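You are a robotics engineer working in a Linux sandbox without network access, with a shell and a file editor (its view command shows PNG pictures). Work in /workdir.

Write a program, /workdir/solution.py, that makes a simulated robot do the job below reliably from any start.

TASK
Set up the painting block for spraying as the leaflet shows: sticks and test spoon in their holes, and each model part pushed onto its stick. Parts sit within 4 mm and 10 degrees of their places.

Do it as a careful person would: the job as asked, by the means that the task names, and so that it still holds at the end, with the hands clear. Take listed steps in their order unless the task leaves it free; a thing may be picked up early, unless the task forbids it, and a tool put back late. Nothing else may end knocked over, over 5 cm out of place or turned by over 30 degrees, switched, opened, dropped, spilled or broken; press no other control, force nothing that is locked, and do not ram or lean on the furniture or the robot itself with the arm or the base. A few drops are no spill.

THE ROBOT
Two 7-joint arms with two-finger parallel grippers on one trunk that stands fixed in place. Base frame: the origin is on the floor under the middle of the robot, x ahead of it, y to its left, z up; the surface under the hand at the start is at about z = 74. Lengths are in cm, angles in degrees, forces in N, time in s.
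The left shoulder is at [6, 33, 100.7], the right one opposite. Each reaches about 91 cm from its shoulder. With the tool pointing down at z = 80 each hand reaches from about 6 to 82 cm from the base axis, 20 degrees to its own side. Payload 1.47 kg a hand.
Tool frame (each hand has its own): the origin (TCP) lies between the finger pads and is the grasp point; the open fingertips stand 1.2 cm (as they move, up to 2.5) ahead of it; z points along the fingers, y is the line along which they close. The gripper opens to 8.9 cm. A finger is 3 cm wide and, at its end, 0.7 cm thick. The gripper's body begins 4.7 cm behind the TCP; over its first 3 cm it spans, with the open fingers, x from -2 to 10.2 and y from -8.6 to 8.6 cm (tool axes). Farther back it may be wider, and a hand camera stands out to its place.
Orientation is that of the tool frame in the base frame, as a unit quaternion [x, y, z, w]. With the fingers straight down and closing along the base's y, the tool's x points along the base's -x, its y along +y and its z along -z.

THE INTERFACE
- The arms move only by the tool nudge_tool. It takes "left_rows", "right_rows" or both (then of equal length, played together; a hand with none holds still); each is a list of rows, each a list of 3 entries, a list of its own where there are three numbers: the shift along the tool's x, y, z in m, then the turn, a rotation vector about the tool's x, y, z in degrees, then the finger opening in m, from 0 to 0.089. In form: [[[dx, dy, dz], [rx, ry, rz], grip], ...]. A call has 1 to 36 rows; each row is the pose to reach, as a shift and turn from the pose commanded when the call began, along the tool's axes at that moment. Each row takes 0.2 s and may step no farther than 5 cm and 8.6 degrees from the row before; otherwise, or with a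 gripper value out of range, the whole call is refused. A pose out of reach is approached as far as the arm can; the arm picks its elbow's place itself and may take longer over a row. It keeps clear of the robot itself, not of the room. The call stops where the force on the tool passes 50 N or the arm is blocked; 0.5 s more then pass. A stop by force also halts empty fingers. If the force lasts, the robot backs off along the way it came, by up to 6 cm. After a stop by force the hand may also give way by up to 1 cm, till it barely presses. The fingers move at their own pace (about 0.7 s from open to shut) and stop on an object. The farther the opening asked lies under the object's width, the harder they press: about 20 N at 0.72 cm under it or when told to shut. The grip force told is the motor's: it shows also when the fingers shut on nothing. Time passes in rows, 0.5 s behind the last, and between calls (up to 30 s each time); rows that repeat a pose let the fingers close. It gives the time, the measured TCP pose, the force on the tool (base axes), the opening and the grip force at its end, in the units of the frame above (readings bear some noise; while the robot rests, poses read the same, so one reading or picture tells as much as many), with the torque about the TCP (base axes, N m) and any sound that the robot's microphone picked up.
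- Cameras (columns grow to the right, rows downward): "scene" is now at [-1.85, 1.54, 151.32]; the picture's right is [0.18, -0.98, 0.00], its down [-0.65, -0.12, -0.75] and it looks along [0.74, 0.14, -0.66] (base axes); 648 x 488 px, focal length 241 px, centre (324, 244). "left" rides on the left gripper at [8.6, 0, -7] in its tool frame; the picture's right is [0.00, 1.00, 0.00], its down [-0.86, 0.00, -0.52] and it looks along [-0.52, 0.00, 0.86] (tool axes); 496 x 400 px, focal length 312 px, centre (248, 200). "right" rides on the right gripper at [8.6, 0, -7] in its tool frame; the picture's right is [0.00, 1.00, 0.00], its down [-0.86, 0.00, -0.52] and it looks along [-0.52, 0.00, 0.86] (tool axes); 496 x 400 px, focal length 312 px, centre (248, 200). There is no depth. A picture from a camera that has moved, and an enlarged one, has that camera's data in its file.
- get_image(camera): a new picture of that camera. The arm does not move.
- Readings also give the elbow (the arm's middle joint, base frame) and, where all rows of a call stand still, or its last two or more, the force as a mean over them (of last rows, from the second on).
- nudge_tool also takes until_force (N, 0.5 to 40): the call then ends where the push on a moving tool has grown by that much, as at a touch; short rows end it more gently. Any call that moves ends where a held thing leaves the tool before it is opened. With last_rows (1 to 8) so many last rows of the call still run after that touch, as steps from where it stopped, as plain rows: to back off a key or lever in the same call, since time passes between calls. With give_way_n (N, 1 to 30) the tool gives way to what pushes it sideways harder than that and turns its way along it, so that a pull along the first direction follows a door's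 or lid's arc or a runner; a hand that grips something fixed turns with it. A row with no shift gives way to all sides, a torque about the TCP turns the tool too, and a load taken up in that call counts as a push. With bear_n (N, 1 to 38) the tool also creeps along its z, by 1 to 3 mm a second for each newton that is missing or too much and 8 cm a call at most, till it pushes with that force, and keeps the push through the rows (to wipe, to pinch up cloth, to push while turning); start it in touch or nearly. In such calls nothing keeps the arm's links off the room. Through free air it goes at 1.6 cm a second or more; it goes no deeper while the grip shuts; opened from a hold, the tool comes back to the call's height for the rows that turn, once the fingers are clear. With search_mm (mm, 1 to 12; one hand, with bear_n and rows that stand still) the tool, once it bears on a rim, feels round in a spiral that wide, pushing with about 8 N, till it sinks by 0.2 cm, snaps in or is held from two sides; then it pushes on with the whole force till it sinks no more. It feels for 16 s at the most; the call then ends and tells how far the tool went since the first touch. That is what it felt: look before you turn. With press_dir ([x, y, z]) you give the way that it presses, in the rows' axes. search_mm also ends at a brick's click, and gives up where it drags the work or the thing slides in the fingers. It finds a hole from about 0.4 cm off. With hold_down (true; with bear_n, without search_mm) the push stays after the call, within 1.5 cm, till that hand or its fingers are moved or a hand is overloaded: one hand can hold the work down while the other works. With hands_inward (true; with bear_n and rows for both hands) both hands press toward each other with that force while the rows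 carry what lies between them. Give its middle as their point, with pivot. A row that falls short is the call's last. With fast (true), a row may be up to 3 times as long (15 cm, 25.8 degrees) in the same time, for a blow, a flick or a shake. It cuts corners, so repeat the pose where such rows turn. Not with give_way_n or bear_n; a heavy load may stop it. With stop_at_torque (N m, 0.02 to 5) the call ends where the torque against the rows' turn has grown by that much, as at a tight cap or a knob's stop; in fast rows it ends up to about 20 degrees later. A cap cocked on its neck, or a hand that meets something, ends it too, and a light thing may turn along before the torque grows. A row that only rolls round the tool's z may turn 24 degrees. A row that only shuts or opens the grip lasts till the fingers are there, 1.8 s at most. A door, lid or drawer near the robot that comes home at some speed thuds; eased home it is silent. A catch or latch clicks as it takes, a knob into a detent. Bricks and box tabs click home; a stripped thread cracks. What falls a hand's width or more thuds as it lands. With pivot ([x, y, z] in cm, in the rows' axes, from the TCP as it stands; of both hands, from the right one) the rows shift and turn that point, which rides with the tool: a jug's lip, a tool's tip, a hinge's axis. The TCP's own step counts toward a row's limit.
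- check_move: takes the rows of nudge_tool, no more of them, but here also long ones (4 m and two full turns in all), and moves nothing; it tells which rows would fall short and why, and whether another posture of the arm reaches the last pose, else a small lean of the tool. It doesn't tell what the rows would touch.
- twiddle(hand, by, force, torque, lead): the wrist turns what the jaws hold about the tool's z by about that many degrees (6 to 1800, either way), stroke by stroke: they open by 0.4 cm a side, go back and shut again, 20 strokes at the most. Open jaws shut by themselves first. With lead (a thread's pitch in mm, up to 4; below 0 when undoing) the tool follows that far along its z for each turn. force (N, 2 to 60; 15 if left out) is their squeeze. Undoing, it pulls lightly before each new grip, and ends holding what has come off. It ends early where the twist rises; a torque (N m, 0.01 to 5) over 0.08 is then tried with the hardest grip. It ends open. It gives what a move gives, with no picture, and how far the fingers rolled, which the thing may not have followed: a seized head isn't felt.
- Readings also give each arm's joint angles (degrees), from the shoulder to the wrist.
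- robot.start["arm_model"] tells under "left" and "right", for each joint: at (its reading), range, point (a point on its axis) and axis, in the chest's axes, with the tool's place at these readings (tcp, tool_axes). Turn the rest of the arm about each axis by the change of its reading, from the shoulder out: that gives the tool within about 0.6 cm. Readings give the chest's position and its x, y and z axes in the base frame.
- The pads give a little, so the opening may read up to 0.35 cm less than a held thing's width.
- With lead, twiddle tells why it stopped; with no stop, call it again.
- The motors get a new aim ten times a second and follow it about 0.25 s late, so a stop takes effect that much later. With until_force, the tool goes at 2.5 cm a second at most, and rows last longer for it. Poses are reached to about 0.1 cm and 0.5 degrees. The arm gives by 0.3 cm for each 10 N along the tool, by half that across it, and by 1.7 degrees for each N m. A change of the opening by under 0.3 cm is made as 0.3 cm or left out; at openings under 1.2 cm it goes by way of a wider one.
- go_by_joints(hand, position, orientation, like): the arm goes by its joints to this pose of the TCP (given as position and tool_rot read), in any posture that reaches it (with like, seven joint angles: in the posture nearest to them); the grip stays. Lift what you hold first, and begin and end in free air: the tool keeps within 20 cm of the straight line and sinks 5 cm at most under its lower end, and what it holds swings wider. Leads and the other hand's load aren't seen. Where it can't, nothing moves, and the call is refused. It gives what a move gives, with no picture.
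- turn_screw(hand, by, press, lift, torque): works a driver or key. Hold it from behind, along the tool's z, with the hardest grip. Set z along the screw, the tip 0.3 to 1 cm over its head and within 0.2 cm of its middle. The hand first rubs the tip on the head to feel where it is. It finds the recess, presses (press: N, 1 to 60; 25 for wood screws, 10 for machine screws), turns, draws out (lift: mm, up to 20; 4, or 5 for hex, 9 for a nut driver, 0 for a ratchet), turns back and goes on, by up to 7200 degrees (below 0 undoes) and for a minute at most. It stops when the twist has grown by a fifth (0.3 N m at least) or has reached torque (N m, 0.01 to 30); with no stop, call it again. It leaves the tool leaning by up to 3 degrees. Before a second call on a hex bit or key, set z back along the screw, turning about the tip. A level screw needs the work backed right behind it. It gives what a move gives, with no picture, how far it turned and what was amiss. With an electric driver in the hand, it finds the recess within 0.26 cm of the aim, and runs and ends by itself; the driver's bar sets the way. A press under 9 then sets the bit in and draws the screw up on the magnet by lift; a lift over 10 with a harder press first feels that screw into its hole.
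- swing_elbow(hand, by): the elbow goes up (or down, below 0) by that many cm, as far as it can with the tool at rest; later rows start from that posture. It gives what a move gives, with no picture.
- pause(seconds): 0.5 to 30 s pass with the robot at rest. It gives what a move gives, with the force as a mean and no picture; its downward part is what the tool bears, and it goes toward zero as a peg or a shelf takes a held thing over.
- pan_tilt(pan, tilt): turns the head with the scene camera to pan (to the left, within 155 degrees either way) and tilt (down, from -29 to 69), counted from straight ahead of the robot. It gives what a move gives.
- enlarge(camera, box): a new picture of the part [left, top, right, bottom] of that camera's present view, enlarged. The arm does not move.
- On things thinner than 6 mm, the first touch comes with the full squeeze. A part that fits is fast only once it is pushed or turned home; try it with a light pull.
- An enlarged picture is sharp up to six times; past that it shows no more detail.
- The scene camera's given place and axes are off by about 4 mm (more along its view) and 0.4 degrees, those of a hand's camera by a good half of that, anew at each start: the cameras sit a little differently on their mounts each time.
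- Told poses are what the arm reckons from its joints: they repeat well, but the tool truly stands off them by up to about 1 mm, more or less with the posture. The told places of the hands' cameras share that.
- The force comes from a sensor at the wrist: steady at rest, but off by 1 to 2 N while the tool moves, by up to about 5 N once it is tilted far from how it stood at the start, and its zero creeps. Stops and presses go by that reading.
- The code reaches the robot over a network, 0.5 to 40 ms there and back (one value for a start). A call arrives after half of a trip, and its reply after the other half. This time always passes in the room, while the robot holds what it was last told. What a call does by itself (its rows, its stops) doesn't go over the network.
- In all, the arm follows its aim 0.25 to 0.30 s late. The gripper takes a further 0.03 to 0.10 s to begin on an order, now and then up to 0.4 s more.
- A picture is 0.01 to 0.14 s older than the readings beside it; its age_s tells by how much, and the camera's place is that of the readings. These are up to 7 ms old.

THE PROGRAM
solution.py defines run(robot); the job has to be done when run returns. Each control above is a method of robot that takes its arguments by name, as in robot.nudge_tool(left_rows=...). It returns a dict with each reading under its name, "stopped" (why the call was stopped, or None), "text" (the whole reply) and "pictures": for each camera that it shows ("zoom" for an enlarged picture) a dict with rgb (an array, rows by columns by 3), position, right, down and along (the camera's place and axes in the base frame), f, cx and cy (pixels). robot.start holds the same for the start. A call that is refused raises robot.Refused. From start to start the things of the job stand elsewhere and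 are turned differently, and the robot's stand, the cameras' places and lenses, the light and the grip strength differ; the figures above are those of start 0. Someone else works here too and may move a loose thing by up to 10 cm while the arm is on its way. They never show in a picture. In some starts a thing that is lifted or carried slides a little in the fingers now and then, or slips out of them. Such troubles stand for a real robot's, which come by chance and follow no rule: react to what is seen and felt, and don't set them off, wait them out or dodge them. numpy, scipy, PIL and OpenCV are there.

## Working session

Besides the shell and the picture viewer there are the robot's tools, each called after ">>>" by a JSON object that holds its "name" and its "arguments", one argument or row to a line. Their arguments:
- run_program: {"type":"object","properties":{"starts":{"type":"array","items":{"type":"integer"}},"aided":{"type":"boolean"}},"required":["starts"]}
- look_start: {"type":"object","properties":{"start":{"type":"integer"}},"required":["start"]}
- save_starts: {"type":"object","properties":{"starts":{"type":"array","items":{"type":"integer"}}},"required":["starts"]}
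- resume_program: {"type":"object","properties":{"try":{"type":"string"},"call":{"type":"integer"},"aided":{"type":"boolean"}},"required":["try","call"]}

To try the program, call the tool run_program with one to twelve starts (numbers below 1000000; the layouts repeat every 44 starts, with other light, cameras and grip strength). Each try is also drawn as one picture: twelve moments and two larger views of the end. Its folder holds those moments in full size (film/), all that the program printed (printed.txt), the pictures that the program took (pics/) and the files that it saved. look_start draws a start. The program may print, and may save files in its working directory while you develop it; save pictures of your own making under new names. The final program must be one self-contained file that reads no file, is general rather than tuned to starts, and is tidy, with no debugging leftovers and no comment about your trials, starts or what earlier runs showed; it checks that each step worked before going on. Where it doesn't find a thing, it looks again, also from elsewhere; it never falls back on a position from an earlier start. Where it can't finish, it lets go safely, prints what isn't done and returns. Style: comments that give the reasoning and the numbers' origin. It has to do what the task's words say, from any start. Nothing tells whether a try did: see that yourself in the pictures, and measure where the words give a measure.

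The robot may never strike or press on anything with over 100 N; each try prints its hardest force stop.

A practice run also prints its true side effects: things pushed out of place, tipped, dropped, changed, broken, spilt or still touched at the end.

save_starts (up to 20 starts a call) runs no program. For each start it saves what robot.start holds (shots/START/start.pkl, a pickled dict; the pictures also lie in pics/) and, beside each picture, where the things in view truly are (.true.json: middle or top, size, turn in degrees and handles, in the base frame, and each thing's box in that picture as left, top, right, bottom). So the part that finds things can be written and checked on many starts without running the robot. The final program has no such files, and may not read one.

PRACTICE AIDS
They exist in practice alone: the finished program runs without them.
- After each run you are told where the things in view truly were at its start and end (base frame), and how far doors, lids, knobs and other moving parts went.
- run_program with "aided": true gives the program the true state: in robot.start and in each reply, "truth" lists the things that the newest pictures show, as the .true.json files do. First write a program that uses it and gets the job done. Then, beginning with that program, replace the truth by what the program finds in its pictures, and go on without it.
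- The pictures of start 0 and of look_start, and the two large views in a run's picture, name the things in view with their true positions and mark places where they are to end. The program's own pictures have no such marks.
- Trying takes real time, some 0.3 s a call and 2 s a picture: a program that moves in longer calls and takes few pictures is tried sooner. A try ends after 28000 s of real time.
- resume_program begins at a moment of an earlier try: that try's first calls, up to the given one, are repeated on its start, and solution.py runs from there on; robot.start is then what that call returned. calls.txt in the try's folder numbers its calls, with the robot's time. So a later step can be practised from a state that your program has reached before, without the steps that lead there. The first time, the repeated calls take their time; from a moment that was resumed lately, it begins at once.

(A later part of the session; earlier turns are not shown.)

```bash
cd /workdir; sed -n 561,1100p solution.py
```

```text
def best_fit(views, solids, prior, spread, frame, starts):
    """Like fit, but from the likeliest few of several starts (motions in `frame`), since a fit
    may catch on the wrong side of a thin stick or on the dots of the cardboard."""
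    poses = [frame @ motion(np.array(start, float)) @ inverse(frame) @ prior for start in starts]
    small = [view.shrunk(20 / view.scale(origin(prior))) for view in views]
    poses = [fit(views, solids, pose, spread, frame, prior, .15)
             for pose in [prior] + likeliest(small, solids, poses, 4)]
    return max(poses, key=lambda pose: evidence(views, solids, pose))


# ------------------------------------------------------------ finding things

ON_TABLE = (1, 1, .03, 0, 0, 10)  # spread for a thing that stands flat: it can only slide and turn
CELL = .2  # cell size of the maps of the table


def grid(xs, ys, height=0.0):
    cells = np.mgrid[xs[0]:xs[1]:CELL, ys[0]:ys[1]:CELL]
    return np.dstack([*cells, np.full(cells.shape[1:], TABLE + height)])


def redrawn(view, points):
    """The picture as a map: the colours of a grid's points, and which of them are in view."""
    pixels = view.project(points)
    return view.sample(pixels), view.shows(pixels)


def find_mat(view):
    """The middle of the blue cutting mat (36 x 60) that lies most nearly ahead of the robot."""
    points = grid((15, 110), (-60, 80))
    rgb, shown = redrawn(view, points)
    rg, gb, _ = ratios(cv2.GaussianBlur(rgb, (0, 0), 1.5))
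    blue = (shown & (rg + gb < -.12) & (gb < -.05)).astype(np.uint8)
    blue = cv2.morphologyEx(blue, cv2.MORPH_OPEN, np.ones((7, 7)))
    count, labels, stats, _ = cv2.connectedComponentsWithStats(blue)
    mats = []
    for label in range(1, count):
        if stats[label, cv2.CC_STAT_AREA] * CELL ** 2 > 700:
            # The shade on an arm looks blue too, so the mat lies where its outline takes in most blue.
            share = cv2.blur(np.float32(labels == label), (round(60 / CELL), round(36 / CELL)),
                             borderType=cv2.BORDER_CONSTANT)
            mats.append(points[share > .999 * share.max()].mean(0))
    return min(mats, key=lambda middle: abs(middle[1]), default=None)


def find_pattern(view, mat, spots, height):
    """The pose on the mat at which a pattern of coloured spots, all at one height, fits best."""
    points = grid(mat[0] + np.array([-34, 38]), mat[1] + np.array([-44, 44]), height)
    rgb, shown = redrawn(view, points)
    maps = {}
    for tone in {tone for _, tone in spots}:
        suits = (TONES[tone](*ratios(rgb)) * shown).astype(np.float32)
        # A spot is more of its colour than its surroundings.
        maps[tone] = np.sqrt(np.maximum(cv2.GaussianBlur(suits, (0, 0), 2.5) - cv2.blur(suits, (21, 21)), 0))
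    best = (-1, None)
    for yaw in range(0, 360, 3):
        total = 0
        for at, tone in spots:
            cells = np.round(apply(turn(Z, yaw), [*at, 0])[:2] / CELL).astype(int)
            total = total + np.roll(maps[tone], -cells, (0, 1))
        if total.max() > best[0]:
            best = (total.max(), upright(*points.reshape(-1, 3)[total.argmax(), :2], TABLE, yaw))
    return best[1]


def find_block(view, mat):
    pose = fit([view], BLOCK, find_pattern(view, mat, RINGS[:8], BLOCK_TOP), ON_TABLE, reach=.5)
    return score(view, BLOCK, pose), pose


def find_stand(view, mat):
    collars = [(at, kind.solids[0].tone) for kind, at in STAND_HOLES[:8]]
    height = STAND_TOP - STAND_HOLE_DEPTH + TALL.solids[0].middle[2]
    pose = fit([view], STAND[:2], find_pattern(view, mat, collars, height), ON_TABLE, reach=.5)
    return score(view, STAND[:2], pose), pose


def find_leaflet(view, mat):
    """The leaflet stands along the far edge of the mat."""
    view = view.shrunk(3 / view.scale(mat))
    _, pose = search(view, LEAFLET, [shift(mat + 19 * X) @ turn(Z, a) for a in range(-8, 9)], 6)
    return fit([view], LEAFLET, pose, ON_TABLE, reach=1)


def odd_spots(view, surface, earlier=None):
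    """The points of a grid over which something unknown, about as big as a part, differs from its
    surroundings and from an earlier picture."""
    rgb, shown = redrawn(view, surface + Z)
    odd = np.float32(shown & ~covered(view.eye, (surface + Z).reshape(-1, 3), view.hiding).reshape(shown.shape))
    grounds = [np.float32(cv2.medianBlur(rgb.astype(np.uint8), 45))]
    if earlier:
        grounds.append(redrawn(earlier, surface + Z)[0])
    for ground in grounds:
        odd *= ramp(contrast(rgb - ground, ground), .1, .3)
    points, odd = surface[::2, ::2].reshape(-1, 3), cv2.GaussianBlur(odd, (0, 0), 4)[::2, ::2].ravel()
    spots = []
    while odd.max() > .25 and len(spots) < 120:
        spots.append(points[odd.argmax()])
        odd[length(points - spots[-1]) < 2.4] = 0
    return spots


def headings(kind, stance):
    """A stance turned every way, in steps that move the thing's ends by about 1 cm."""
    return turn(Z, np.arange(0, 360, 360 if kind.on_end(stance) else 15 if kind.size < 8 else 8)) @ stance


def find_loose(view, spots, kind, stances):
    """(score, pose) of whatever looks like a kind in one of the stances near one of the spots."""
    found = []
    for spot, stance in itertools.product(spots, stances):
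        rough, pose = search(view, kind.solids, shift(spot) @ headings(kind, stance), 2, detail=8)
        if rough > .4:
            value, pose = refind(view, kind.solids, pose, 1, 0 if kind.on_end(pose) else 9)
            # Seen from afar, the spoon's bowl passes for a spinner that stands behind it.
            if not covered(view.eye, apply(pose, [kind.solids[0].middle]), view.hiding):
                found.append((value, pose))
    return found


def find_fallen(views, kind, point):
    """The pose of a thing that has its bulk near a point, from pictures taken from several sides:
    the first tells on which ray it lies, the others where on that ray and in which stance."""
    solids, bulk = kind.solids, kind.solids[0].middle
    small = [view.shrunk(10 / view.scale(point)) for view in views]
    for reach in (4, 1):
        ray = (point - views[0].eye) / length(point - views[0].eye)
        along = shift(np.arange(-1.5 * reach, 1.5 * reach, .3)[:, None] * ray)
        poses = []
        for stance in kind.stances:
            starts = shift(point - apply(stance, bulk)) @ headings(kind, stance)
            poses += likeliest(small[1:], solids, along @ search(small[0], solids, starts, reach)[1], 1)
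        poses = [fit(views, solids, pose, (1, 1, 1, 10, 10, 10), shift(apply(pose, bulk)), reach=.4)
                 for pose in likeliest(small, solids, poses, 12 // reach)]
        pose = max(poses, key=lambda pose: evidence(views, solids, pose))
        point = apply(pose, bulk)
    # Only the small pieces tell a stick's ends apart, and how a tank has rolled.
    variants = pose @ about(bulk, turn(X, np.arange(0, 360, 5 if kind is TANK else 180)))
    pose = max(variants, key=lambda pose: sum(
        (support(view, solids, outline(view, solids, pose)) - .3).sum() for view in small))
    pose = fit(views, solids, pose, (.3, .3, .3, 4, 4, 4), shift(point))
    if abs(pose[2, 2]) > .94:  # it stands on an end
        return about(point, turn(np.degrees(np.cross(pose[:3, 2], np.sign(pose[2, 2]) * Z)))) @ pose
    # As in its stances, a round thing is given a level y axis, along which the fingers can close.
    return pose if kind.keyed else pose @ turn(Z, np.degrees(np.arctan2(-pose[2, 1], -pose[2, 0])))


def find_mount(shots, block):
    """The true pose of a hand camera within its told one, and the block's pose.

    `shots` are (view, tool pose) with the open fingertips and the block in sight. The fingertips
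    give the camera's place to a few tenths of a mm, the block from several sides its turn."""
    tips = open_fingertips()
    scenes, guesses = [], []
    for view, tool in shots:
        near = View(view.raw, view.pose, view.f, view.centre)
        depths = [shift(view.axes[2] * depth) @ tool for depth in np.arange(-1.1, 1.2, .1)]
        _, found = search(near, tips, depths, .8, view.axes[2], 30)
        guesses.append(view.axes @ (origin(found) - origin(tool)))
        scenes.append((near, tips, lambda state, view=view, tool=tool: as_told(view, state) @ tool))
    state = np.append(np.median(guesses, 0), np.zeros(9))
    first = as_told(shots[0][0], state)
    block = inverse(first) @ refind(shots[0][0], BLOCK, first @ block, 3)[1]
    for view, _ in shots:
        scenes.append((view, BLOCK, lambda state, view=view: as_told(view, state) @ block @ motion(state[6:])))
    state = adjust(scenes, state, (.3, .3, .5, .25, .25, .25, 1, 1, .1, 0, 0, 2), .25)
    return inverse(motion(state)), block @ motion(state[6:])


def as_told(view, state):
    """How the room seems moved to a camera that is off its told pose by the first six unknowns."""
    return view.pose @ motion(state) @ inverse(view.pose)


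def refind(view, solids, pose, reach, twist=0):
    """The score and pose of a thing that has slid by up to `reach` and turned by up to `twist`."""
    turns = about(apply(pose, solids[0].middle), turn(Z, np.arange(-twist, twist + 1, 3)))
    _, pose = search(view, solids, turns @ pose, reach, detail=min(12, 50 / reach))
    pose = fit([view], solids, pose, ON_TABLE)
    return score(view, solids, pose), pose


# ------------------------------------------------------------ room for a hand
# A hand comes and goes from above, so an obstacle is a column from the table up to its top.

OVER_ALL = TABLE + 16  # the filled block is 14.3 high


def columns(bodies):
    """Columns round the (solids, pose): middle, direction, half length and width, corner radius, top."""
    rows = []
    for solids, pose in bodies:
        for solid in solids:
            points = apply(pose, solid.points)
            rounded, top = len(points) > 8, points[:, 2].max()
            for depth, lower in ((.5, 0), (99, .4)) if rounded else ((99, 0),):  # round things taper upward
                middle, size, angle = cv2.minAreaRect(points[points[:, 2] > top - depth, :2].astype(np.float32))
                radius = rounded * min(size) / 2
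                rows.append((*middle, np.radians(angle), size[0] / 2 - radius, size[1] / 2 - radius,
                             radius, top - lower))
    return rows


def beside(points, column):
    """The level distance of points from a column."""
    x, y, angle, half_a, half_b, radius, _ = column
    dx, dy = points[..., 0] - x, points[..., 1] - y
    a = np.abs(dx * np.cos(angle) + dy * np.sin(angle)) - half_a
    b = np.abs(dy * np.cos(angle) - dx * np.sin(angle)) - half_b
    return np.sqrt(np.maximum(a, 0) ** 2 + np.maximum(b, 0) ** 2) - radius


def surroundings(points, obstacles, level):
    """For points on a level: the gap to the nearest column that rises above it, and the room for
    a hand, to which tall columns count as nearer. More room than 6.5 is of no use."""
    obstacles = np.array([column for column in obstacles if column[6] > level + .5])
    gaps = beside(points[..., None, :], obstacles.T)
    return gaps.min(-1), np.minimum((gaps - np.minimum(obstacles[:, 6] - level, 14) / 4).min(-1), 6.5)


def clearance(points, radii, obstacles, enough=2.0):
    """For each set of balls (sets by balls by 3), the least gap to the obstacles."""
    gaps, obstacles = np.full(len(points), enough), np.reshape(obstacles, (-1, 7))
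    for first in range(0, len(radii), 50):  # a few neighbouring balls come near few columns
        some, radius = points[:, first:first + 50], radii[first:first + 50]
        low, high = some.min(1), some.max(1)
        reach = enough + radius.max()
        near = beside((low + high)[:, None] / 2, obstacles.T) < length((high - low)[:, None, :2]) / 2 + reach
        near &= low[:, 2:] < obstacles[:, 6] + reach
        for index in np.flatnonzero(near.any(0)):
            sets, column = near[:, index], obstacles[index]
            aside, over = np.maximum(beside(some[sets], column), 0), np.maximum(some[sets, :, 2] - column[6], 0)
            gaps[sets] = np.minimum(gaps[sets], (np.sqrt(aside ** 2 + over ** 2) - radius).min(1))
    return gaps


def shoulder_gaps(points, shoulder):
    """How far points keep from a shoulder, also on their way down past it from over the work.
    The robot lets nothing of the other arm come within 14 cm of its axis."""
    off = points - shoulder
    off[..., 2] = np.minimum(off[..., 2] + OVER_ALL - TABLE, 0)
    return length(off) - 14


@functools.lru_cache
def hand_solids(opening):
    return [box(*sides) for sides in finger_boxes(opening)]


@functools.lru_cache
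def hand_balls(opening):
    """Balls over the hand's surface in the tool frame. Its bulk gets a margin, its fingers none."""
    points, radii = [], []
    for boxes, spacing, radius in ((finger_boxes(opening), .8, 0), (BODY_BOXES, 1.5, .3)):
        for sides in boxes:
            lines = [np.linspace(a, b, int(np.ceil((b - a) / spacing)) + 1) for a, b in sides]
            grid = np.array(list(itertools.product(*lines)))
            grid = grid[np.any((grid == grid.min(0)) | (grid == grid.max(0)), axis=1)]
            points.append(grid)
            radii.append(np.full(len(grid), float(radius)))
    return np.concatenate(points), np.concatenate(radii)


def spread_over(poses, points):
    """The points of a frame for each of many poses of it."""
    return points @ poses[:, :3, :3].transpose(0, 2, 1) + origin(poses)[:, None]


def leaflet_steps(pose):
    """A leaflet as a flight of steps, so that a hand may reach in before its slope."""
    return [box((x, x + 1), (-21, 21), (0, (x + 1) * np.sqrt(3))) for x in range(15)], pose


def neighbouring_work(mat):
    """The paint rack kit on the right of the mat: bottles, the rack's base and steps, its leaflet."""
    kit = [box((-16, -2), (-70, -36.2), (0, 5.2)), box((-15.5, -2.5), (-70, -36.7), (0, 7.7)),
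           box((-.3, 18.3), (-70, -35.7), (0, 1.2))]
    kit += [box((x, x + 3), (-70, -37.3), (0, 6.8 + .45 * x)) for x in range(0, 18, 3)]
    return [(kit, shift(mat)), leaflet_steps(shift(mat + [19, -63, 0]))]


# ---------------------------------------------------------------------- arms

class Trouble(Exception):
    """A step did not work; the text says what was seen or felt."""


PADS_GIVE = .38  # the opening may read 0.35 under a held thing's width
ROW_SHIFT, ROW_TURN, MAX_ROWS = 4.5, 8.0, 36  # just inside the limits of nudge_tool


def take_picture(robot, name, mount, camera=None, point=None, span=None):
    """A whole picture or, given the camera's present view, `span` cm of it round a point, enlarged."""
    if camera is None:
        return View.of(robot.get_image(camera=name)['pictures'][name], mount)
    half = camera.size / 2 * np.clip(span * camera.scale(point) / camera.size[1], 1 / 6, 1)
    middle = np.clip(camera.project(point), half, camera.size - half)
    corners = [int(round(value)) for value in (*(middle - half), *(middle + half))]
    return View.of(robot.enlarge(camera=name, box=corners)['pictures']['zoom'], mount)


class Arm:
    """One arm with its gripper and camera."""

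    def __init__(self, robot, side):
        self.robot, self.side = robot, side
        self.mirror = 1 if side == 'right' else -1
        start, model = robot.start, robot.start['arm_model'][side]
        chest = shift(start['chest position'])
        chest[:3, :3] = np.transpose(start['chest axes'])
        self.zero = np.array(model['at'])
        self.pivots = apply(chest, model['point'])
        self.axes = np.array(model['axis']) @ chest[:3, :3].T
        self.axes /= length(self.axes)[:, None]
        self.zero_tool = shift(model['tcp'])
        self.zero_tool[:3, :3] = np.transpose(model['tool_axes'])
        self.zero_tool = chest @ self.zero_tool
        self.mount = np.eye(4)
        self.opening = start[side + '_gripper_width']
        self.load = self.hold = self.grip = None  # the thing held, how, and its pose in the tool frame
        self.parked = False
        self.snags = []  # tool poses at which something went wrong
        self.note(start)

    def note(self, reply):
        self.pose = shift(reply[self.side + '_position'])
        self.pose[:3, :3] = Rotation.from_quat(reply[self.side + '_tool_rot']).as_matrix()
        self.joints = np.array(reply[self.side + '_joint angles'])
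        self.width = reply[self.side + '_gripper_width']
        return reply

    # Kinematics

    def forward(self, joints):
        """Tool poses, joint axes and points on them, for rows of joint angles."""
        moved, axes, pivots = shift(np.zeros((len(joints), 3))), [], []
        for axis, pivot, angles in zip(self.axes, self.pivots, (joints - self.zero).T):
            axes.append(moved[:, :3, :3] @ axis)
            pivots.append(moved[:, :3, :3] @ pivot + origin(moved))
            moved = moved @ shift(pivot) @ turn(axis, angles) @ shift(-pivot)
        return moved @ self.zero_tool, np.stack(axes, 1), np.stack(pivots, 1)

    def solve(self, poses):
        """Joint angles for tool poses with the elbow straight up (joint 3 at zero), and the miss."""
        wrist = origin(poses) - 25 * poses[:, :3, 2] - self.pivots[0]
        joints = np.tile([0.0, 20, 0, 80, 0, 70, 0], (len(poses), 1))
        joints[:, 0] = self.mirror * np.degrees(np.arctan2(wrist[:, 1], wrist[:, 0]))
        left = inverse(self.forward(joints)[0]) @ poses
        joints[:, 6] = self.mirror * np.degrees(
            np.arctan2(left[:, 1, 0] - left[:, 0, 1], left[:, 0, 0] + left[:, 1, 1]))
        for _ in range(14):  # damped least squares, in which a radian counts as 30 cm
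            tool, axes, pivots = self.forward(joints)
            twist = np.cross(tool[:, :3, :3], poses[:, :3, :3], axis=1).sum(2) / 2
            miss = np.hstack([origin(poses) - origin(tool), 30 * twist])
            slopes = np.concatenate([np.cross(axes, origin(tool)[:, None] - pivots), 30 * axes], 2)
            slopes[:, 2] = 0
            step = slopes @ np.linalg.solve(slopes.transpose(0, 2, 1) @ slopes + 4 * np.eye(6), miss[..., None])
            step = np.degrees(step[..., 0])
            joints += step / np.maximum(1, np.abs(step).max(1, keepdims=True) / 20)
            joints[:, 6] = wrap(joints[:, 6])
        return joints, np.abs(poses - tool).max((1, 2))

    def strain(self, joints, miss):
        """A cost that grows toward a stretched or folded elbow (joint 4), a straight or folded
        wrist (6) and the end of the wrist's roll (7), and is infinite close to them."""
        elbow, wrist, roll = joints[:, 3], joints[:, 5], np.abs(joints[:, 6])
        nearness = np.array([ramp(elbow, 62, 44), ramp(elbow, 145, 174), ramp(wrist, 30, 10),
                             ramp(wrist, 110, 135), ramp(roll, 110, 160)])
        return np.where((miss < .1) & (nearness.max(0) < 1), 3 * (nearness ** 2).sum(0), np.inf)

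    def effort(self, poses, opening, obstacles, least_gap=.25):
        """The cost of holding the tool at each pose: strain, and want of room for hand and wrist."""
        joints, miss = self.solve(poses)
        cost = self.strain(joints, miss)
        able = np.isfinite(cost)
        if able.any():
            points, radii = hand_balls(opening)
            pivots = self.forward(joints[able])[2]
            elbow, wrist, flange = pivots[:, 3], pivots[:, 5], pivots[:, 6]
            behind = flange - 9 * poses[able, :3, 2]
            links = np.stack([flange, behind, wrist, .75 * wrist + .25 * elbow, (wrist + elbow) / 2], 1)
            points = np.concatenate([spread_over(poses[able], points), links], 1)
            radii = np.append(radii, [5.5, 6.5, 7, 7, 7])
            bulk, margins = points[:, radii > 0], radii[radii > 0]
            own, other = (shoulder_gaps(bulk, self.pivots[0] * [1, side, 1]) - margins for side in (1, -1))
            gaps = np.hstack([bulk[..., 2] - margins - TABLE, other, own[:, :-3]])  # the forearm may fold close
            gap = np.minimum(clearance(points, radii, obstacles), gaps.min(1))
            cost[able] += np.where(gap > least_gap, 8 * ramp(gap, 1.3, .25) ** 2 + ramp(gap, 2, 1) / 2, np.inf)
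            # Fingers that meet the table before their load does have to let it drop the rest.
            drop = np.maximum(TABLE - points[..., 2].min(1), 0)
            cost[able] += np.where(drop < .9, 6 * drop, np.inf)
        for snag in self.snags:  # at any height, since the hand comes from above
            near = length((origin(poses) - origin(snag))[:, :2]) < 10
            cost += 4 * near * (length(rotvec(inverse(snag) @ poses)) < 25)
        return cost

    # Moving

    def play(self, poses, until_force=None):
        """One row for each pose; returns whether a touch or a block stopped the arm."""
        options = {'until_force': until_force} if until_force else {}
        while len(poses):
            steps = inverse(self.pose) @ poses[:MAX_ROWS]
            turns = rotvec(steps)
            count = max(1, int(np.cumprod(length(turns) < 150).sum()))  # rotation vectors jump at 180
            rows = [[(origin(step) / 100).tolist(), vector.tolist(), float(self.opening) / 100]
                    for step, vector in zip(steps[:count], turns)]
            reply = self.note(self.robot.nudge_tool(**{self.side + '_rows': rows}, **options))
            if self.load and not self.holds():
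                raise Trouble(f'the {self.load.kind.name} has left the fingers')
            if reply['stopped']:
                return True
            poses = poses[count:]
        return False

    def line(self, target, pace=ROW_SHIFT, until_force=None):
        """Straight to a pose at `pace` cm a row; returns whether it was stopped."""
        way, vector = origin(target) - origin(self.pose), rotvec(inverse(self.pose) @ target)
        count = int(max(length(way) / pace, length(vector) / ROW_TURN)) + 1
        parts = np.arange(1, count + 1) / count
        return self.play(shift(parts[:, None] * way) @ self.pose @ turn(vector, parts), until_force)

    def reach(self, target, pace=ROW_SHIFT):
        """Like line, through what should be free air."""
        if self.line(target, pace):
            self.give_up(target, f'the {self.side} hand met something')
        if not self.is_at(target):
            self.give_up(target, f'the {self.side} arm fell short of its aim')

    def is_at(self, target):
        return length(origin(self.pose) - origin(target)) < .6 and length(rotvec(inverse(self.pose) @ target)) < 3

    def give_up(self, target, text):
        self.snags.append(target)
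        raise Trouble(text)

    def set_fingers(self, opening):
        self.opening = min(opening, WIDE)
        self.play(np.array([self.pose] * 2))

    def holds(self):
        return self.width > self.hold.width - PADS_GIVE

    def outer_points(self):
        """The hand and its load as points in the tool frame."""
        points = hand_balls(max(self.opening, self.width))[0]
        if self.load:
            points = np.vstack([points, apply(self.grip, self.load.kind.points)])
        return points

    def overhead(self, pose):
        """The pose raised until hand and load are over all the work. The arm's reach is shorter
        up there, so they lean toward the shoulder, about their lower end, as far as that needs."""
        points, axis = self.outer_points(), np.cross(origin(pose) - self.pivots[0], Z)
        leans = np.arange(0, 43, 3)
        poses = about(min(apply(pose, points), key=Z.dot), turn(axis / length(axis), leans)) @ pose
        poses[:, 2, 3] += np.maximum(0, OVER_ALL - spread_over(poses, points)[..., 2].min(1))
        return poses[np.argmin(self.strain(*self.solve(poses)) + leans / 3)]

    def rise(self):
        target = self.overhead(self.pose)
        if target[2, 3] > self.pose[2, 3] + .5:
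            self.line(target, 2.0)

    def by_joints(self, target):
        try:
            self.note(self.robot.go_by_joints(
                hand=self.side, position=origin(target).tolist(),
                orientation=Rotation.from_matrix(target[:3, :3]).as_quat().tolist(),
                like=np.clip(self.solve(target[None])[0][0], -174, 174).tolist()))
        except self.robot.Refused:
            self.give_up(target, f'the robot finds no way for its {self.side} arm')

    def travel(self, target, obstacles):
        """To a pose over the work. Blending the joint angles turns the wrist the way that it can go;
        the path is raised wherever it would sag or pass a leaflet."""
        self.rise()
        self.parked = False
        first, last = self.solve(np.array([self.pose, target]))[0]
        parts = np.linspace(0, 1, 241)
        path = self.forward(first + parts[:, None] * (last - first))[0]
        points = spread_over(path, self.outer_points())
        lift = OVER_ALL - points[..., 2].min(1)
        for column in obstacles:
            if column[6] > OVER_ALL - 2:
                lift = np.maximum(lift, ((beside(points, column) < 1) * (column[6] + 1.5 - points[..., 2])).max(1))
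        lift = (lift - 60 * np.abs(parts - parts[:, None])).max(1)  # ramps, no steps
        path[:, 2, 3] += np.clip(lift, 0, 150 * np.minimum(parts, 1 - parts))
        path[-1] = target
        rows = [self.pose]
        for pose, following in zip(path, path[1:]):
            step = inverse(rows[-1]) @ following
            if length(origin(step)) > ROW_SHIFT or length(rotvec(step)) > ROW_TURN - .5:
                rows.append(pose)
        if self.play(np.array(rows[1:] + [target] * 2)):
            self.give_up(target, f'the {self.side} arm was stopped on its way')
        if np.abs(self.joints - last).max() > 25:  # the robot has let the elbow swing out
            self.by_joints(target)
        if not self.is_at(target):
            self.reach(target)

    def park(self, obstacles=None):
        """Out to its own side, clear of the other arm and of the head camera's view of the mat."""
        target = upright(35, -50, 110, 150) @ DOWN if self.side == 'right' else upright(30, 65, 110, 230) @ DOWN
        if obstacles is None:
            self.rise()
            self.by_joints(target)
        elif not self.parked:
            self.travel(target, obstacles)
        self.parked = True

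    # Looking

    def camera(self, pose, hiding):
        """The hand camera as it would be with the tool at a pose."""
        own = [(hand_solids(round(self.width, 2)), pose)]
        if self.load:
            own.append((self.load.kind.solids, pose @ self.grip))
        return Camera(pose @ HAND_CAMERA @ self.mount, 312.5, (248, 200), (496, 400), own + list(hiding))

    def look(self, hiding, point=None, span=None):
        camera = self.camera(self.pose, hiding)
        view = take_picture(self.robot, self.side, self.mount, None if point is None else camera, point, span)
        view.hiding = camera.hiding
        return view

    def viewpoints(self, point, distances, obstacles):
        """Tool poses from which the camera faces a point, with their cost; steep, near views are cheap."""
        cameras = np.array([shift(point) @ turn(Z, heading) @ turn(Y, slant) @ DOWN @ upright(0, 0, -distance, roll)
                            for distance in distances for slant in (8, 25, 42)
                            for heading in range(0, 360, 45) for roll in range(0, 360, 30)])
        poses = cameras @ inverse(HAND_CAMERA)
        cost = self.effort(poses, WIDE, obstacles) + length(origin(poses) - point) / 4
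        cost += 8 * (1 + cameras[:, 2, 2]) + 2 * (1 + poses[:, 2, 2])
        able = np.isfinite(cost) & (spread_over(poses, hand_balls(WIDE)[0])[..., 2].min(1) > OVER_ALL)
        return poses[able], cost[able]


# ------------------------------------------------------------------ planning
```

```bash
cd /workdir; sed -n 1101,1600p solution.py
```

```text
PICK_SLACKS = ((1.4, 0), (.7, 4))  # how much wider than a thing the fingers open, and the cost of that
RELEASE_SLACK = 1.0
STRAIGHT_LIFT = 3.8  # a stick is out of the deepest hole, with 1 cm to spare
TILTS = (-56, -48, -40, -32, -26, -20, -15, -10, -5, 0, 5, 10, 16, 24, 32, 40)  # below 0 raises the camera
STEEPEST = 58  # the most that the tool may lean; beyond that the wrist nears the table

Plan = namedtuple('Plan', 'cost arm thing hold opening pick place')  # pick and place are tool poses
NO_PLAN = Plan(np.inf, *[None] * 6)


def pad_depth(slope, height, across, width):
    """How far from the pads' end a point `across` from their middle lies, if their lowest corner
    is `height` under it; `slope` tells how steeply each of the tool's axes points down."""
    drop = (PAD_CORNER * np.hypot(slope[0], slope[2]) + abs(slope[0]) * (PAD_HALF - PAD_CORNER)
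            - slope[0] * across + abs(slope[1]) * (width / 2 + 2 * PAD_THICK))
    return PAD_CORNER + (height - drop) / slope[2]


def unrolled(thing):
    """The turn about its length that levels a fallen tank or spoon. Both are round where they are
    taken, so it doesn't matter to the fingers how they have rolled."""
    x, y, z = thing.pose[2, :3]
    if stands(thing.pose) or not thing.kind.keyed:
        return np.eye(4)
    return turn(X, -np.degrees(np.arctan2(y, z))) if thing.kind is TANK else turn(Z, -np.degrees(np.arctan2(x, y)))


def fits_in_hand(points, width):
    """Whether a thing's points, in the tool frame, stay off the palm and let the pads close to a width."""
    x, y, z = points.T
    between_pads = (np.abs(x) < PAD_HALF) & (z < fingertip(width))
    return z.min() > PALM + .4 and np.all(np.abs(y[between_pads]) < width / 2 + .1)


def grips(thing, hold):
    """The ways to take a thing by a hold: their cost, and its pose in the tool frame."""
    kind, standing = thing.kind, stands(thing.pose)
    if kind is SPOON and not standing and hold.width > SHAFT:
        return  # the bowl's rim lies too flat on the table
    spins = (0,) if kind.on_end(thing.pose) else (0, 180)
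    rolls = (0, -6, 6, -11, 11) if kind is TANK and not hold.spin else (0,)
    floor = hold.floor if standing else kind.lowest(thing.pose) + .05
    height = apply(np.eye(4) if standing else thing.pose, hold.point)[2] - floor
    dislike = hold.cost if standing or hold.width > SHAFT else 12  # a shaft on the table leaves the pads little
    level = unrolled(thing)
    for spin, tilt, roll in itertools.product(spins, TILTS if standing else range(0, 360, 6), rolls):
        attitude = level @ turn(Z, spin + hold.spin) @ turn(X, roll) @ turn(Y, -tilt) @ DOWN
        slope = -(attitude if standing else thing.pose @ attitude)[2, :3]
        lean = np.degrees(np.arccos(np.clip(slope[2], -1, 1)))
        if lean > STEEPEST or abs(slope[1]) > .25:
            continue
        natural = (PAD_HALF - PAD_CORNER) * np.clip(slope[0] / .57, -1, 1)  # toward the lower corner
        # Near an edge of the pads a thing leaves more room on that side, but a part may twist out.
        for across in (natural, -1, 1) if standing else (natural, 0, -1.2, 1.2):
            cost = dislike + (lean / 24) ** 2 + (roll / 6) ** 2 + abs(across - natural)
            cost += 6 * (kind in PARTS and across not in (natural, 0))
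            deepest = min(1.5, pad_depth(slope, height, across, hold.width))
            for depth in {deepest} if standing else {deepest, min(deepest, .7), min(deepest, .33)}:
                held = inverse(shift(hold.point) @ attitude @ shift([-across, 0, depth - fingertip(hold.width)]))
                if depth > .15 and fits_in_hand(apply(held, kind.points), hold.width):
                    yield cost + 3 * (min(deepest, .9) - min(depth, .9)), held


def alike(thing):
    """The poses that are as good as the thing's own: a round thing on its end may be turned at will."""
    return thing.pose @ turn(Z, np.arange(0, 360, 10 if thing.kind.on_end(thing.pose) else 360))


def all_alike(things):
    return np.reshape([alike(thing) for thing in things], (-1, 4, 4))


def points_down(tools):
    """Which tool poses lean no more than STEEPEST and have the two pads about level with each other."""
    return (tools[..., 2, 2] < -np.cos(np.radians(STEEPEST))) & (np.abs(tools[..., 2, 1]) < .3)


def tool_costs(arm, poses, held, opening, obstacles):
    """The cost of having a thing at each pose (columns) in each grip (rows), and of lifting it from there."""
    tools = poses @ inverse(held)[:, None]
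    cost = np.full(tools.shape[:2], np.inf)
    able = points_down(tools)
    if able.any():
        cost[able] = arm.effort(tools[able], opening, obstacles)
    able = np.isfinite(cost)
    if able.any():
        cost[able] += arm.strain(*arm.solve(shift(STRAIGHT_LIFT * Z) @ tools[able]))
    return cost


def plan_moves(arms, things, goals, obstacles, limit=np.inf, extra=0):
    """For each of some things in one stance, the cheapest way for one hand to take it to one of the
    goal poses, each of which adds its `extra` cost. Ways that cost over `limit`, or clearly more
    than the best of all, are not looked for."""
    sources, plans = all_alike(things), [NO_PLAN] * len(things)
    if not len(sources) or not len(goals):
        return plans
    batches, size = [], max(800 // (len(goals) + len(sources) + 6), 1)
    for hold in things[0].kind.holds:
        options = [(cost, held) for cost, held in grips(things[0], hold) if points_down(goals @ inverse(held)).any()]
        options.sort(key=lambda option: option[0])
        for arm, first in itertools.product(arms, range(0, len(options), size)):
            cost, held = map(np.array, zip(*options[first:first + size]))
            batches.append((cost + arm.parked / 2, held, arm, hold))
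    for cost, held, arm, hold in sorted(batches, key=lambda batch: batch[0][0]):
        if cost[0] + np.min(extra) >= limit - .3:
            break
        picking = np.zeros((len(cost), len(sources), len(PICK_SLACKS)))
        placing = np.zeros((len(cost), len(goals))) + extra
        for poses in sorted((goals, sources), key=len):  # the side with fewer poses rules out most grips sooner
            able = cost + picking.min((1, 2)) + placing.min(1) < limit
            if poses is goals:
                placing[able] += tool_costs(arm, goals, held[able], hold.opening(RELEASE_SLACK), obstacles)
            else:
                picking[able] = np.dstack([tool_costs(arm, sources, held[able], hold.opening(slack), obstacles) + risk
                                           for slack, risk in PICK_SLACKS])
        totals = picking + (cost + placing.min(1))[:, None, None]
        for i, (thing, own) in enumerate(zip(things, np.split(totals, len(things), 1))):
            if own.min() < min(limit, plans[i].cost):
                grip, source, slack = np.unravel_index(own.argmin(), own.shape)
                pick, place = np.array([alike(thing)[source], goals[placing[grip].argmin()]]) @ inverse(held[grip])
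                plans[i] = Plan(own.min(), arm, thing, hold, hold.opening(PICK_SLACKS[slack][0]), pick, place)
        limit = min(limit, totals.min() + 2 * (len(things) > 1))
    return plans


def plan_drags(arms, thing, options, obstacles):
    """The cheapest way for shut fingertips to press on the top of a thing's bulk and draw it along
    a level way. The options are pairs of a way and its own cost."""
    points, best = apply(thing.pose, thing.kind.solids[0].points), NO_PLAN
    top = points[points[:, 2] > points[:, 2].max() - .05]
    tops = shift(np.vstack([top[::len(top) // 8 + 1], top.mean(0)]) + PAD_CORNER * Z)
    corner = PAD_HALF - PAD_CORNER
    touches = [turn(Y, -tilt) @ DOWN @ shift([-across, 0, PAD_CORNER - TIP]) for tilt in (-40, -20, 0, 20, 40)
               for across in ([np.sign(tilt) * corner] if tilt else np.linspace(-corner, corner, 7))]
    tools = (tops[:, None, None] @ turn(Z, np.arange(0, 360, 15))[:, None] @ touches).reshape(-1, 4, 4)
    tips = spread_over(tools, TIP * Z[None])[:, 0] - top.mean(0)
    for arm in arms:
        pressing = arm.effort(tools, 0, obstacles) / 4 + 20 * (1 + tools[:, 2, 2]) + length(tips)
        for way, extra in options:
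            # A round thing rolls only while it stays under the fingertips, so they begin far back.
            cost = pressing + extra + 3 * np.maximum(tips @ way / length(way), -corner)
            for part in (1, .67, .33):
                able = cost < best.cost
                if able.any():
                    cost[able] += arm.effort(shift(part * way) @ tools[able], 0, obstacles) / 12
            if cost.min() < best.cost:
                best = Plan(cost.min(), arm, thing, None, 0, tools[cost.argmin()], shift(way) @ tools[cost.argmin()])
    return best


# ----------------------------------------------------------------- the bench

SEEN = .45  # a true match scores 0.6 to 0.85, bare table or another thing mostly under 0.4
HANDY = np.array([50, 0, TABLE])  # both arms reach here with ease
VIEWING = (29, 38)  # distances at which a hand camera takes in the block, and a sixth of the bench


class Thing:
    def __init__(self, kind, pose):
        self.kind, self.pose = kind, pose

    def middle(self):
        return apply(self.pose, self.kind.height / 2 * Z)

    def bulk(self):
        return apply(self.pose, self.kind.solids[0].middle)


class Fixture:
    """The block or the stand: something flat with holes."""

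    def __init__(self, name, solids, top, depth):
        self.name, self.solids, self.top, self.depth = name, solids, top, depth
        self.pose, self.slots = np.eye(4), []

    def heights(self, points):
        """Its height over the table under each of the points."""
        own = apply(inverse(self.pose), points)
        return self.top * np.all(np.abs(own[..., :2]) < self.solids[1].points[:, :2].max(0), axis=-1)

    def move(self, pose):
        for slot in self.slots:
            if slot.thing:
                slot.thing.pose = pose @ inverse(self.pose) @ slot.thing.pose
        self.pose = pose


class Slot:
    """A place for a thing: in a hole of a fixture, or on the stick of the slot `under`."""

    def __init__(self, fixture, kind, hole, ring=None, under=None):
        self.fixture, self.kind, self.hole, self.under = fixture, kind, hole, under
        self.marks = hole_marks(hole, fixture.top, ring)
        self.depth = kind.socket or fixture.depth
        self.thing = None
        fixture.slots.append(self)

    def __str__(self):
        number = [slot for slot in self.fixture.slots if slot.kind is self.kind].index(self) + 1
        return f'{self.kind.name} {number}'

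    def stick(self):
        return self.under and self.under.thing

    def pivot(self):
        """The middle of the hole, about which a stick leans in its play."""
        return shift(apply(self.fixture.pose, [*self.hole, self.fixture.top - self.fixture.depth / 2]))

    def ideal(self):
        """The pose that the leaflet shows. Tanks lie across the block, tails away from the yellow
        row; the spoon has its back to that row."""
        height = self.fixture.top - self.fixture.depth + (self.under.kind.height - self.depth if self.under else 0)
        return self.fixture.pose @ upright(*self.hole, height, 90 if self.kind is TANK else 0)

    def goal(self):
        """The ideal pose, moved to where the top of the stick leans."""
        if not self.stick():
            return self.ideal()
        top = self.under.kind.height * Z
        return shift(apply(self.stick().pose, top) - apply(self.under.ideal(), top)) @ self.ideal()

    def rocking(self, pose):
        """The level shifts from the ideal pose through which a thing, now at `pose`, is led before it is let go.

        A stick always falls against the rim of its hole. With its tip at the opposite wall it leans 1.6
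        degrees along each of the block's axes, which can put a part just over 4 mm off. So it is first
        leaned one way, which levers the tip to the other wall, and then left just past upright on that
        side. A tank is left toward its nose, to which it tips anyway."""
        if not self.under:
            return np.zeros((1, 3))
        along, across = apply(inverse(self.fixture.pose), origin(pose))[:2] > self.hole
        side = self.fixture.pose[:3, :2] @ np.where([along, across or self.kind is TANK], 1, -1)
        lever = length(origin(self.ideal()) - origin(self.pivot())) + self.depth / 2
        return np.outer(lever * np.radians([1.4, -.7]), side)

    def miss(self):
        """How far its thing is off, as a share of the 4 mm and 10 degrees that the task allows."""
        if not self.thing or self.thing.kind is not self.kind:
            return np.inf
        off = inverse(self.ideal()) @ self.thing.pose
        angle = length(rotvec(off)) if self.kind.keyed else lean_of(off)
        return max(length(self.thing.middle() - Thing(self.kind, self.ideal()).middle()) / .4, angle / 10)


def make_block():
    """The block with its slots in the order of the leaflet's steps 2 to 6."""
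    block = Fixture('block', BLOCK, BLOCK_TOP, BLOCK_HOLE_DEPTH)

    def add_row(kind, holes, ring, parts):
        for stick, part in zip([Slot(block, kind, hole, ring) for hole in holes], parts * 2):
            Slot(block, part, stick.hole, under=stick)

    add_row(TALL, RED_HOLES, 'red', (TANK, COWLING))
    Slot(block, SPOON, WHITE_HOLE, 'white')
    add_row(SHORT, YELLOW_HOLES, 'yellow', (WHEEL, SPINNER))
    return block


def make_stand():
    stand = Fixture('stand', STAND, STAND_TOP, STAND_HOLE_DEPTH)
    for kind, hole in STAND_HOLES:
        slot = Slot(stand, kind, hole)
        slot.thing = Thing(kind, slot.ideal())
    return stand


class Bench:
    """What is where, and the looks that keep that up to date."""

    def __init__(self, robot):
        self.robot = robot
        self.arms = [Arm(robot, 'right'), Arm(robot, 'left')]
        self.fixtures = self.block, self.stand = make_block(), make_stand()
        self.slots = self.stand.slots + self.block.slots
        self.things = [slot.thing for slot in self.stand.slots]
        self.head_mount = np.eye(4)
        self.mat = self.leaflet = self.first_view = None
        self.vain_searches = Counter()

    def slot_of(self, thing):
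        return next((slot for slot in self.slots if slot.thing is thing), None)

    def open_slots(self, kind):
        """The empty slots that a kind of thing would go into, whether it belongs there or not."""
        return [slot for slot in self.slots if not slot.thing and (slot.stick() if kind in PARTS else not slot.under)]

    def slot_at(self, kind, pose):
        return next((slot for slot in self.open_slots(kind)
                     if stands(pose) and length(origin(slot.ideal()) - origin(pose)) < slot.depth), None)

    def loose(self):
        return [thing for thing in self.things if not self.slot_of(thing)]

    def unplaced(self, kind):
        placed = [slot.thing for slot in self.block.slots if slot.kind is kind]
        return [thing for thing in self.things if thing.kind is kind and thing not in placed and stands(thing.pose)]

    def missing(self, kind):
        return sum(slot.kind is kind for slot in self.block.slots) - sum(thing.kind is kind for thing in self.things)

    def take_out(self, thing):
        if self.slot_of(thing):
            self.slot_of(thing).thing = None

    def forget(self, thing):
        self.take_out(thing)
        self.things.remove(thing)

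    def bodies(self, *without):
        without += tuple(arm.load for arm in self.arms)
        return ([(fixture.solids[:2], fixture.pose) for fixture in self.fixtures if fixture not in without]
                + [(thing.kind.solids, thing.pose) for thing in self.things if thing not in without])

    def screens(self, *without):
        return self.bodies(*without) + [(LEAFLET, self.leaflet)] + neighbouring_work(self.mat)[:1]

    def obstacles(self, *without):
        return columns(self.bodies(*without) + [leaflet_steps(self.leaflet)] + neighbouring_work(self.mat))

    def obstacles_to_come(self):
        return columns([(slot.kind.solids, slot.ideal()) for slot in self.block.slots if not slot.thing])

    def heights(self, points):
        return sum(fixture.heights(points) for fixture in self.fixtures)

    def surface(self):
        """A grid over all that a thing may lie on, from the bench's edge to the neighbouring work."""
        points = grid(self.mat[0] + np.array([-21, 34]), self.mat[1] + np.array([-37, 40]))
        return points + self.heights(points)[..., None] * Z

    def free_spots(self, thing):
        """Places on the mat with room round them; first those that both arms reach with ease."""
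        cells = np.mgrid[-13:11, -26:25].reshape(2, -1).T
        points = self.mat + np.pad(cells, ((0, 0), (0, 1)))
        gap, room = surroundings(points, self.obstacles(thing) + self.obstacles_to_come(), TABLE)
        worth = np.where(gap > thing.kind.size / 2 + 1, room - length(points - HANDY) / 10, -np.inf)
        spots = []
        while np.isfinite(worth.max()) and len(spots) < 4:
            spots.append(points[worth.argmax()])
            worth[length(points - spots[-1]) < 7] = -np.inf
        return spots

    def ways_out(self, thing):
        """Level shifts (directions by lengths) and the room that a thing would gain by sliding so;
        minus infinity where it would meet another or fall off what it lies on."""
        ways = turn(Z, np.arange(0, 360, 15))[:, None, :3, 0] * np.arange(13)[:, None]
        points = np.linspace(apply(thing.pose, thing.kind.points[::4]), thing.middle(), 5).reshape(-1, 3)
        gap, room = surroundings(points + ways[:, :, None], self.obstacles(thing), thing.kind.lowest(thing.pose))
        gap, room, ends = gap.min(2), (room + np.minimum(gap, 3)).mean(2), thing.bulk() + 1.3 * ways
        room -= np.maximum(length(ends - HANDY) - 30, 0) / 4  # far out, the arm leaves the hand few ways to turn
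        free = (gap > min(gap[0, 0], .3) - .1) & (ends[..., 0] > self.mat[0] - 17)
        free &= self.heights(ends) == self.heights(thing.bulk())
        if thing.kind in (TALL, SHORT):  # the fingertips can roll a stick, but slide along it
            free &= np.abs(ways @ thing.pose[:3, 2]) <= length(ways) / 2
        elif thing.kind is TANK and stands(thing.pose):  # drawn crosswise, it only rocks
            free &= np.abs(ways @ thing.pose[:3, 1]) <= length(ways) / 7
        return ways, np.where(np.cumprod(free, 1), room - room[0, 0] - length(ways) / 8, -np.inf)

    def take_turn(self, arm):
        """One arm works at a time."""
        for other in self.arms:
            if other is not arm:
                other.park(self.obstacles())

    # Looking round

    def head_view(self, whole=None, point=None, span=None):
        return take_picture(self.robot, 'scene', self.head_mount, whole, point, span)

    def mat_view(self):
        self.take_turn(None)
        return self.head_view(self.head_view(), self.mat + 2 * X + 2 * Z, 62)

    def observer(self, point):
        """The arm that can look at a point from more sides."""
        return max(self.arms, key=lambda arm: len(arm.viewpoints(point, VIEWING, self.obstacles())[0]))

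    def tour(self, arm, point, stops=3, distances=VIEWING):
        """Takes the open hand to viewpoints that differ in place and turn, and yields at each."""
        self.take_turn(arm)
        poses, cost = arm.viewpoints(point, distances, self.obstacles())
        eyes = origin(poses @ HAND_CAMERA)
        cost += 12 * covered(point, eyes, self.screens(*self.fixtures))
        arm.opening = WIDE
        for _ in range(min(stops, len(poses))):
            best = cost.argmin()
            arm.travel(poses[best], self.obstacles())
            yield
            cost += 6 * ramp(length(rotvec(inverse(poses[best]) @ poses)), 120, 0)
            cost += 6 * ramp(length(eyes - eyes[best]), 20, 0)

    def find_fixtures(self):
        """Finds mat, leaflet, block and stand with the head camera; returns the view of the mat."""
        for pan, tilt in ((10, 50), (25, 42), (-5, 56)):
            self.robot.pan_tilt(pan=pan, tilt=tilt)
            whole = self.head_view()
            mat = find_mat(whole)
            if mat is None:
                continue
            close = self.head_view(whole, mat + 2 * X + 2 * Z, 62)
            (block_score, block), (stand_score, stand) = find_block(close, mat), find_stand(close, mat)
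            if min(block_score, stand_score) > SEEN:
                self.mat, self.leaflet = mat, find_leaflet(whole, mat)
                self.block.move(block)
                self.stand.move(stand)
                return close
        raise Trouble('the block and the stand of sticks are not to be seen')

    def calibrate(self, arm):
        """Looks at the block with the hand turned three ways, to learn how its camera really sits."""
        shots = [(arm.look([]), arm.pose) for _ in self.tour(arm, origin(self.block.pose) + BLOCK_TOP * Z)]
        if not shots:
            raise Trouble(f'the {arm.side} hand cannot get a look at the block')
        correction, block = find_mount(shots, self.block.pose)
        views = [view.moved(view.pose @ correction @ inverse(view.pose)) for view, _ in shots]
        if min(score(view, BLOCK, block) for view in views) < SEEN:
            raise Trouble(f'the {arm.side} hand\'s pictures of the block do not agree')
        arm.mount = arm.mount @ correction
        self.block.move(block)

    def prepare(self):
        """Learns the cameras' errors and where everything stands."""
        for arm in self.arms:
            arm.park()
        close = self.find_fixtures()
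        as_seen = self.block.pose
        for arm in self.arms:
            self.calibrate(arm)
        # The hands have found the block to a mm, and that shows how far off the head camera is.
        first = np.append(close.axes @ (origin(as_seen) - origin(self.block.pose)), np.zeros(3))
        scenes = [(close, BLOCK, lambda state: as_told(close, state) @ self.block.pose)]
        self.head_mount = self.head_mount @ inverse(motion(adjust(scenes, first, (.4, .4, .8, .4, .4, .4), .5)))
        self.take_turn(None)
        self.first_view = view = self.find_fixtures().behind(self.screens())
        spots = [spot for spot in odd_spots(view, self.surface()) if spot[2] < TABLE + 1]
        found = [(value, Thing(kind, pose)) for kind in PARTS
                 for value, pose in find_loose(view, spots, kind, kind.stances[:1])]
        for value, thing in sorted(found, key=lambda item: -item[0]):
            if value > .6 and self.missing(thing.kind) and self.is_new(thing):
                self.things.append(thing)

    def is_new(self, thing):
        """Whether it is clear of all known things; only a part may have a stick's shaft inside it."""
        return all(solid.gap(apply(inverse(other.pose), thing.bulk())) > .3
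                   for other in self.things for solid in other.kind.solids[:1 if thing.kind in PARTS else 2])

    def survey(self):
        """Checks with the head camera that the fixtures and the loose things are where they were."""
        view = self.mat_view()
        for fixture in self.fixtures:
            value, pose = refind(view.behind(self.screens(fixture)), fixture.solids, fixture.pose, 1)
            if value < SEEN:
                value, pose = refind(view, fixture.solids, fixture.pose, 11, 45)
            if value > SEEN:
                fixture.move(pose)
        for thing in self.loose():
            if not self.measure([view], thing):
                self.forget(thing)

    def overviews(self):
        """Yields views with an earlier one to compare them to, if any: the head's view of the bench,
        first for what has changed, then a hand's view of each sixth of it."""
        view = self.mat_view()
        yield view, self.first_view
        yield view, None
        for x, y in ((12, 0), (12, 23), (-10, 23), (-10, 0), (-10, -22), (14, -22)):
            point = self.mat + [x, y, 0]
            arm = self.observer(point)
            for _ in self.tour(arm, point, 1, VIEWING[1:]):
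                yield arm.look([]), None

    def guesses(self, view, spots, kind):
        """Where a view suggests a kind of thing, the likeliest first. Only parts can stand outside a slot."""
        found = find_loose(view, spots, kind, kind.flat_stances[kind not in PARTS:])
        found += find_loose(view, [origin(slot.ideal()) for slot in self.open_slots(kind)], kind, kind.stances[:1])
        # Any straight edge passes for a shaft, so the bulk has to show by itself.
        return [Thing(kind, pose) for value, pose in sorted(found, key=lambda item: -item[0])
                if value > SEEN and score(view, kind.solids[:1], pose) > .15]

    def seek(self):
        """Looks everywhere for whatever is missing."""
        def wanted():
            return [kind for kind in KINDS if self.missing(kind) and self.vain_searches[kind] < 2]

        views, tried = self.overviews(), []
        while wanted():
            view, earlier = next(views, (None, None))
            if view is None:
                self.vain_searches.update(wanted())
                break
            view = view.behind(self.screens())
            spots = odd_spots(view, self.surface(), earlier)
            for kind in wanted():
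                patience = self.missing(kind) + 1
                for guess in self.guesses(view, spots, kind):
                    fresh = all(length(guess.bulk() - other.bulk()) > 3 for other in tried if other.kind is kind)
                    if patience and self.missing(kind) and fresh and self.is_new(guess):
                        tried.append(guess)
                        patience -= 1
```

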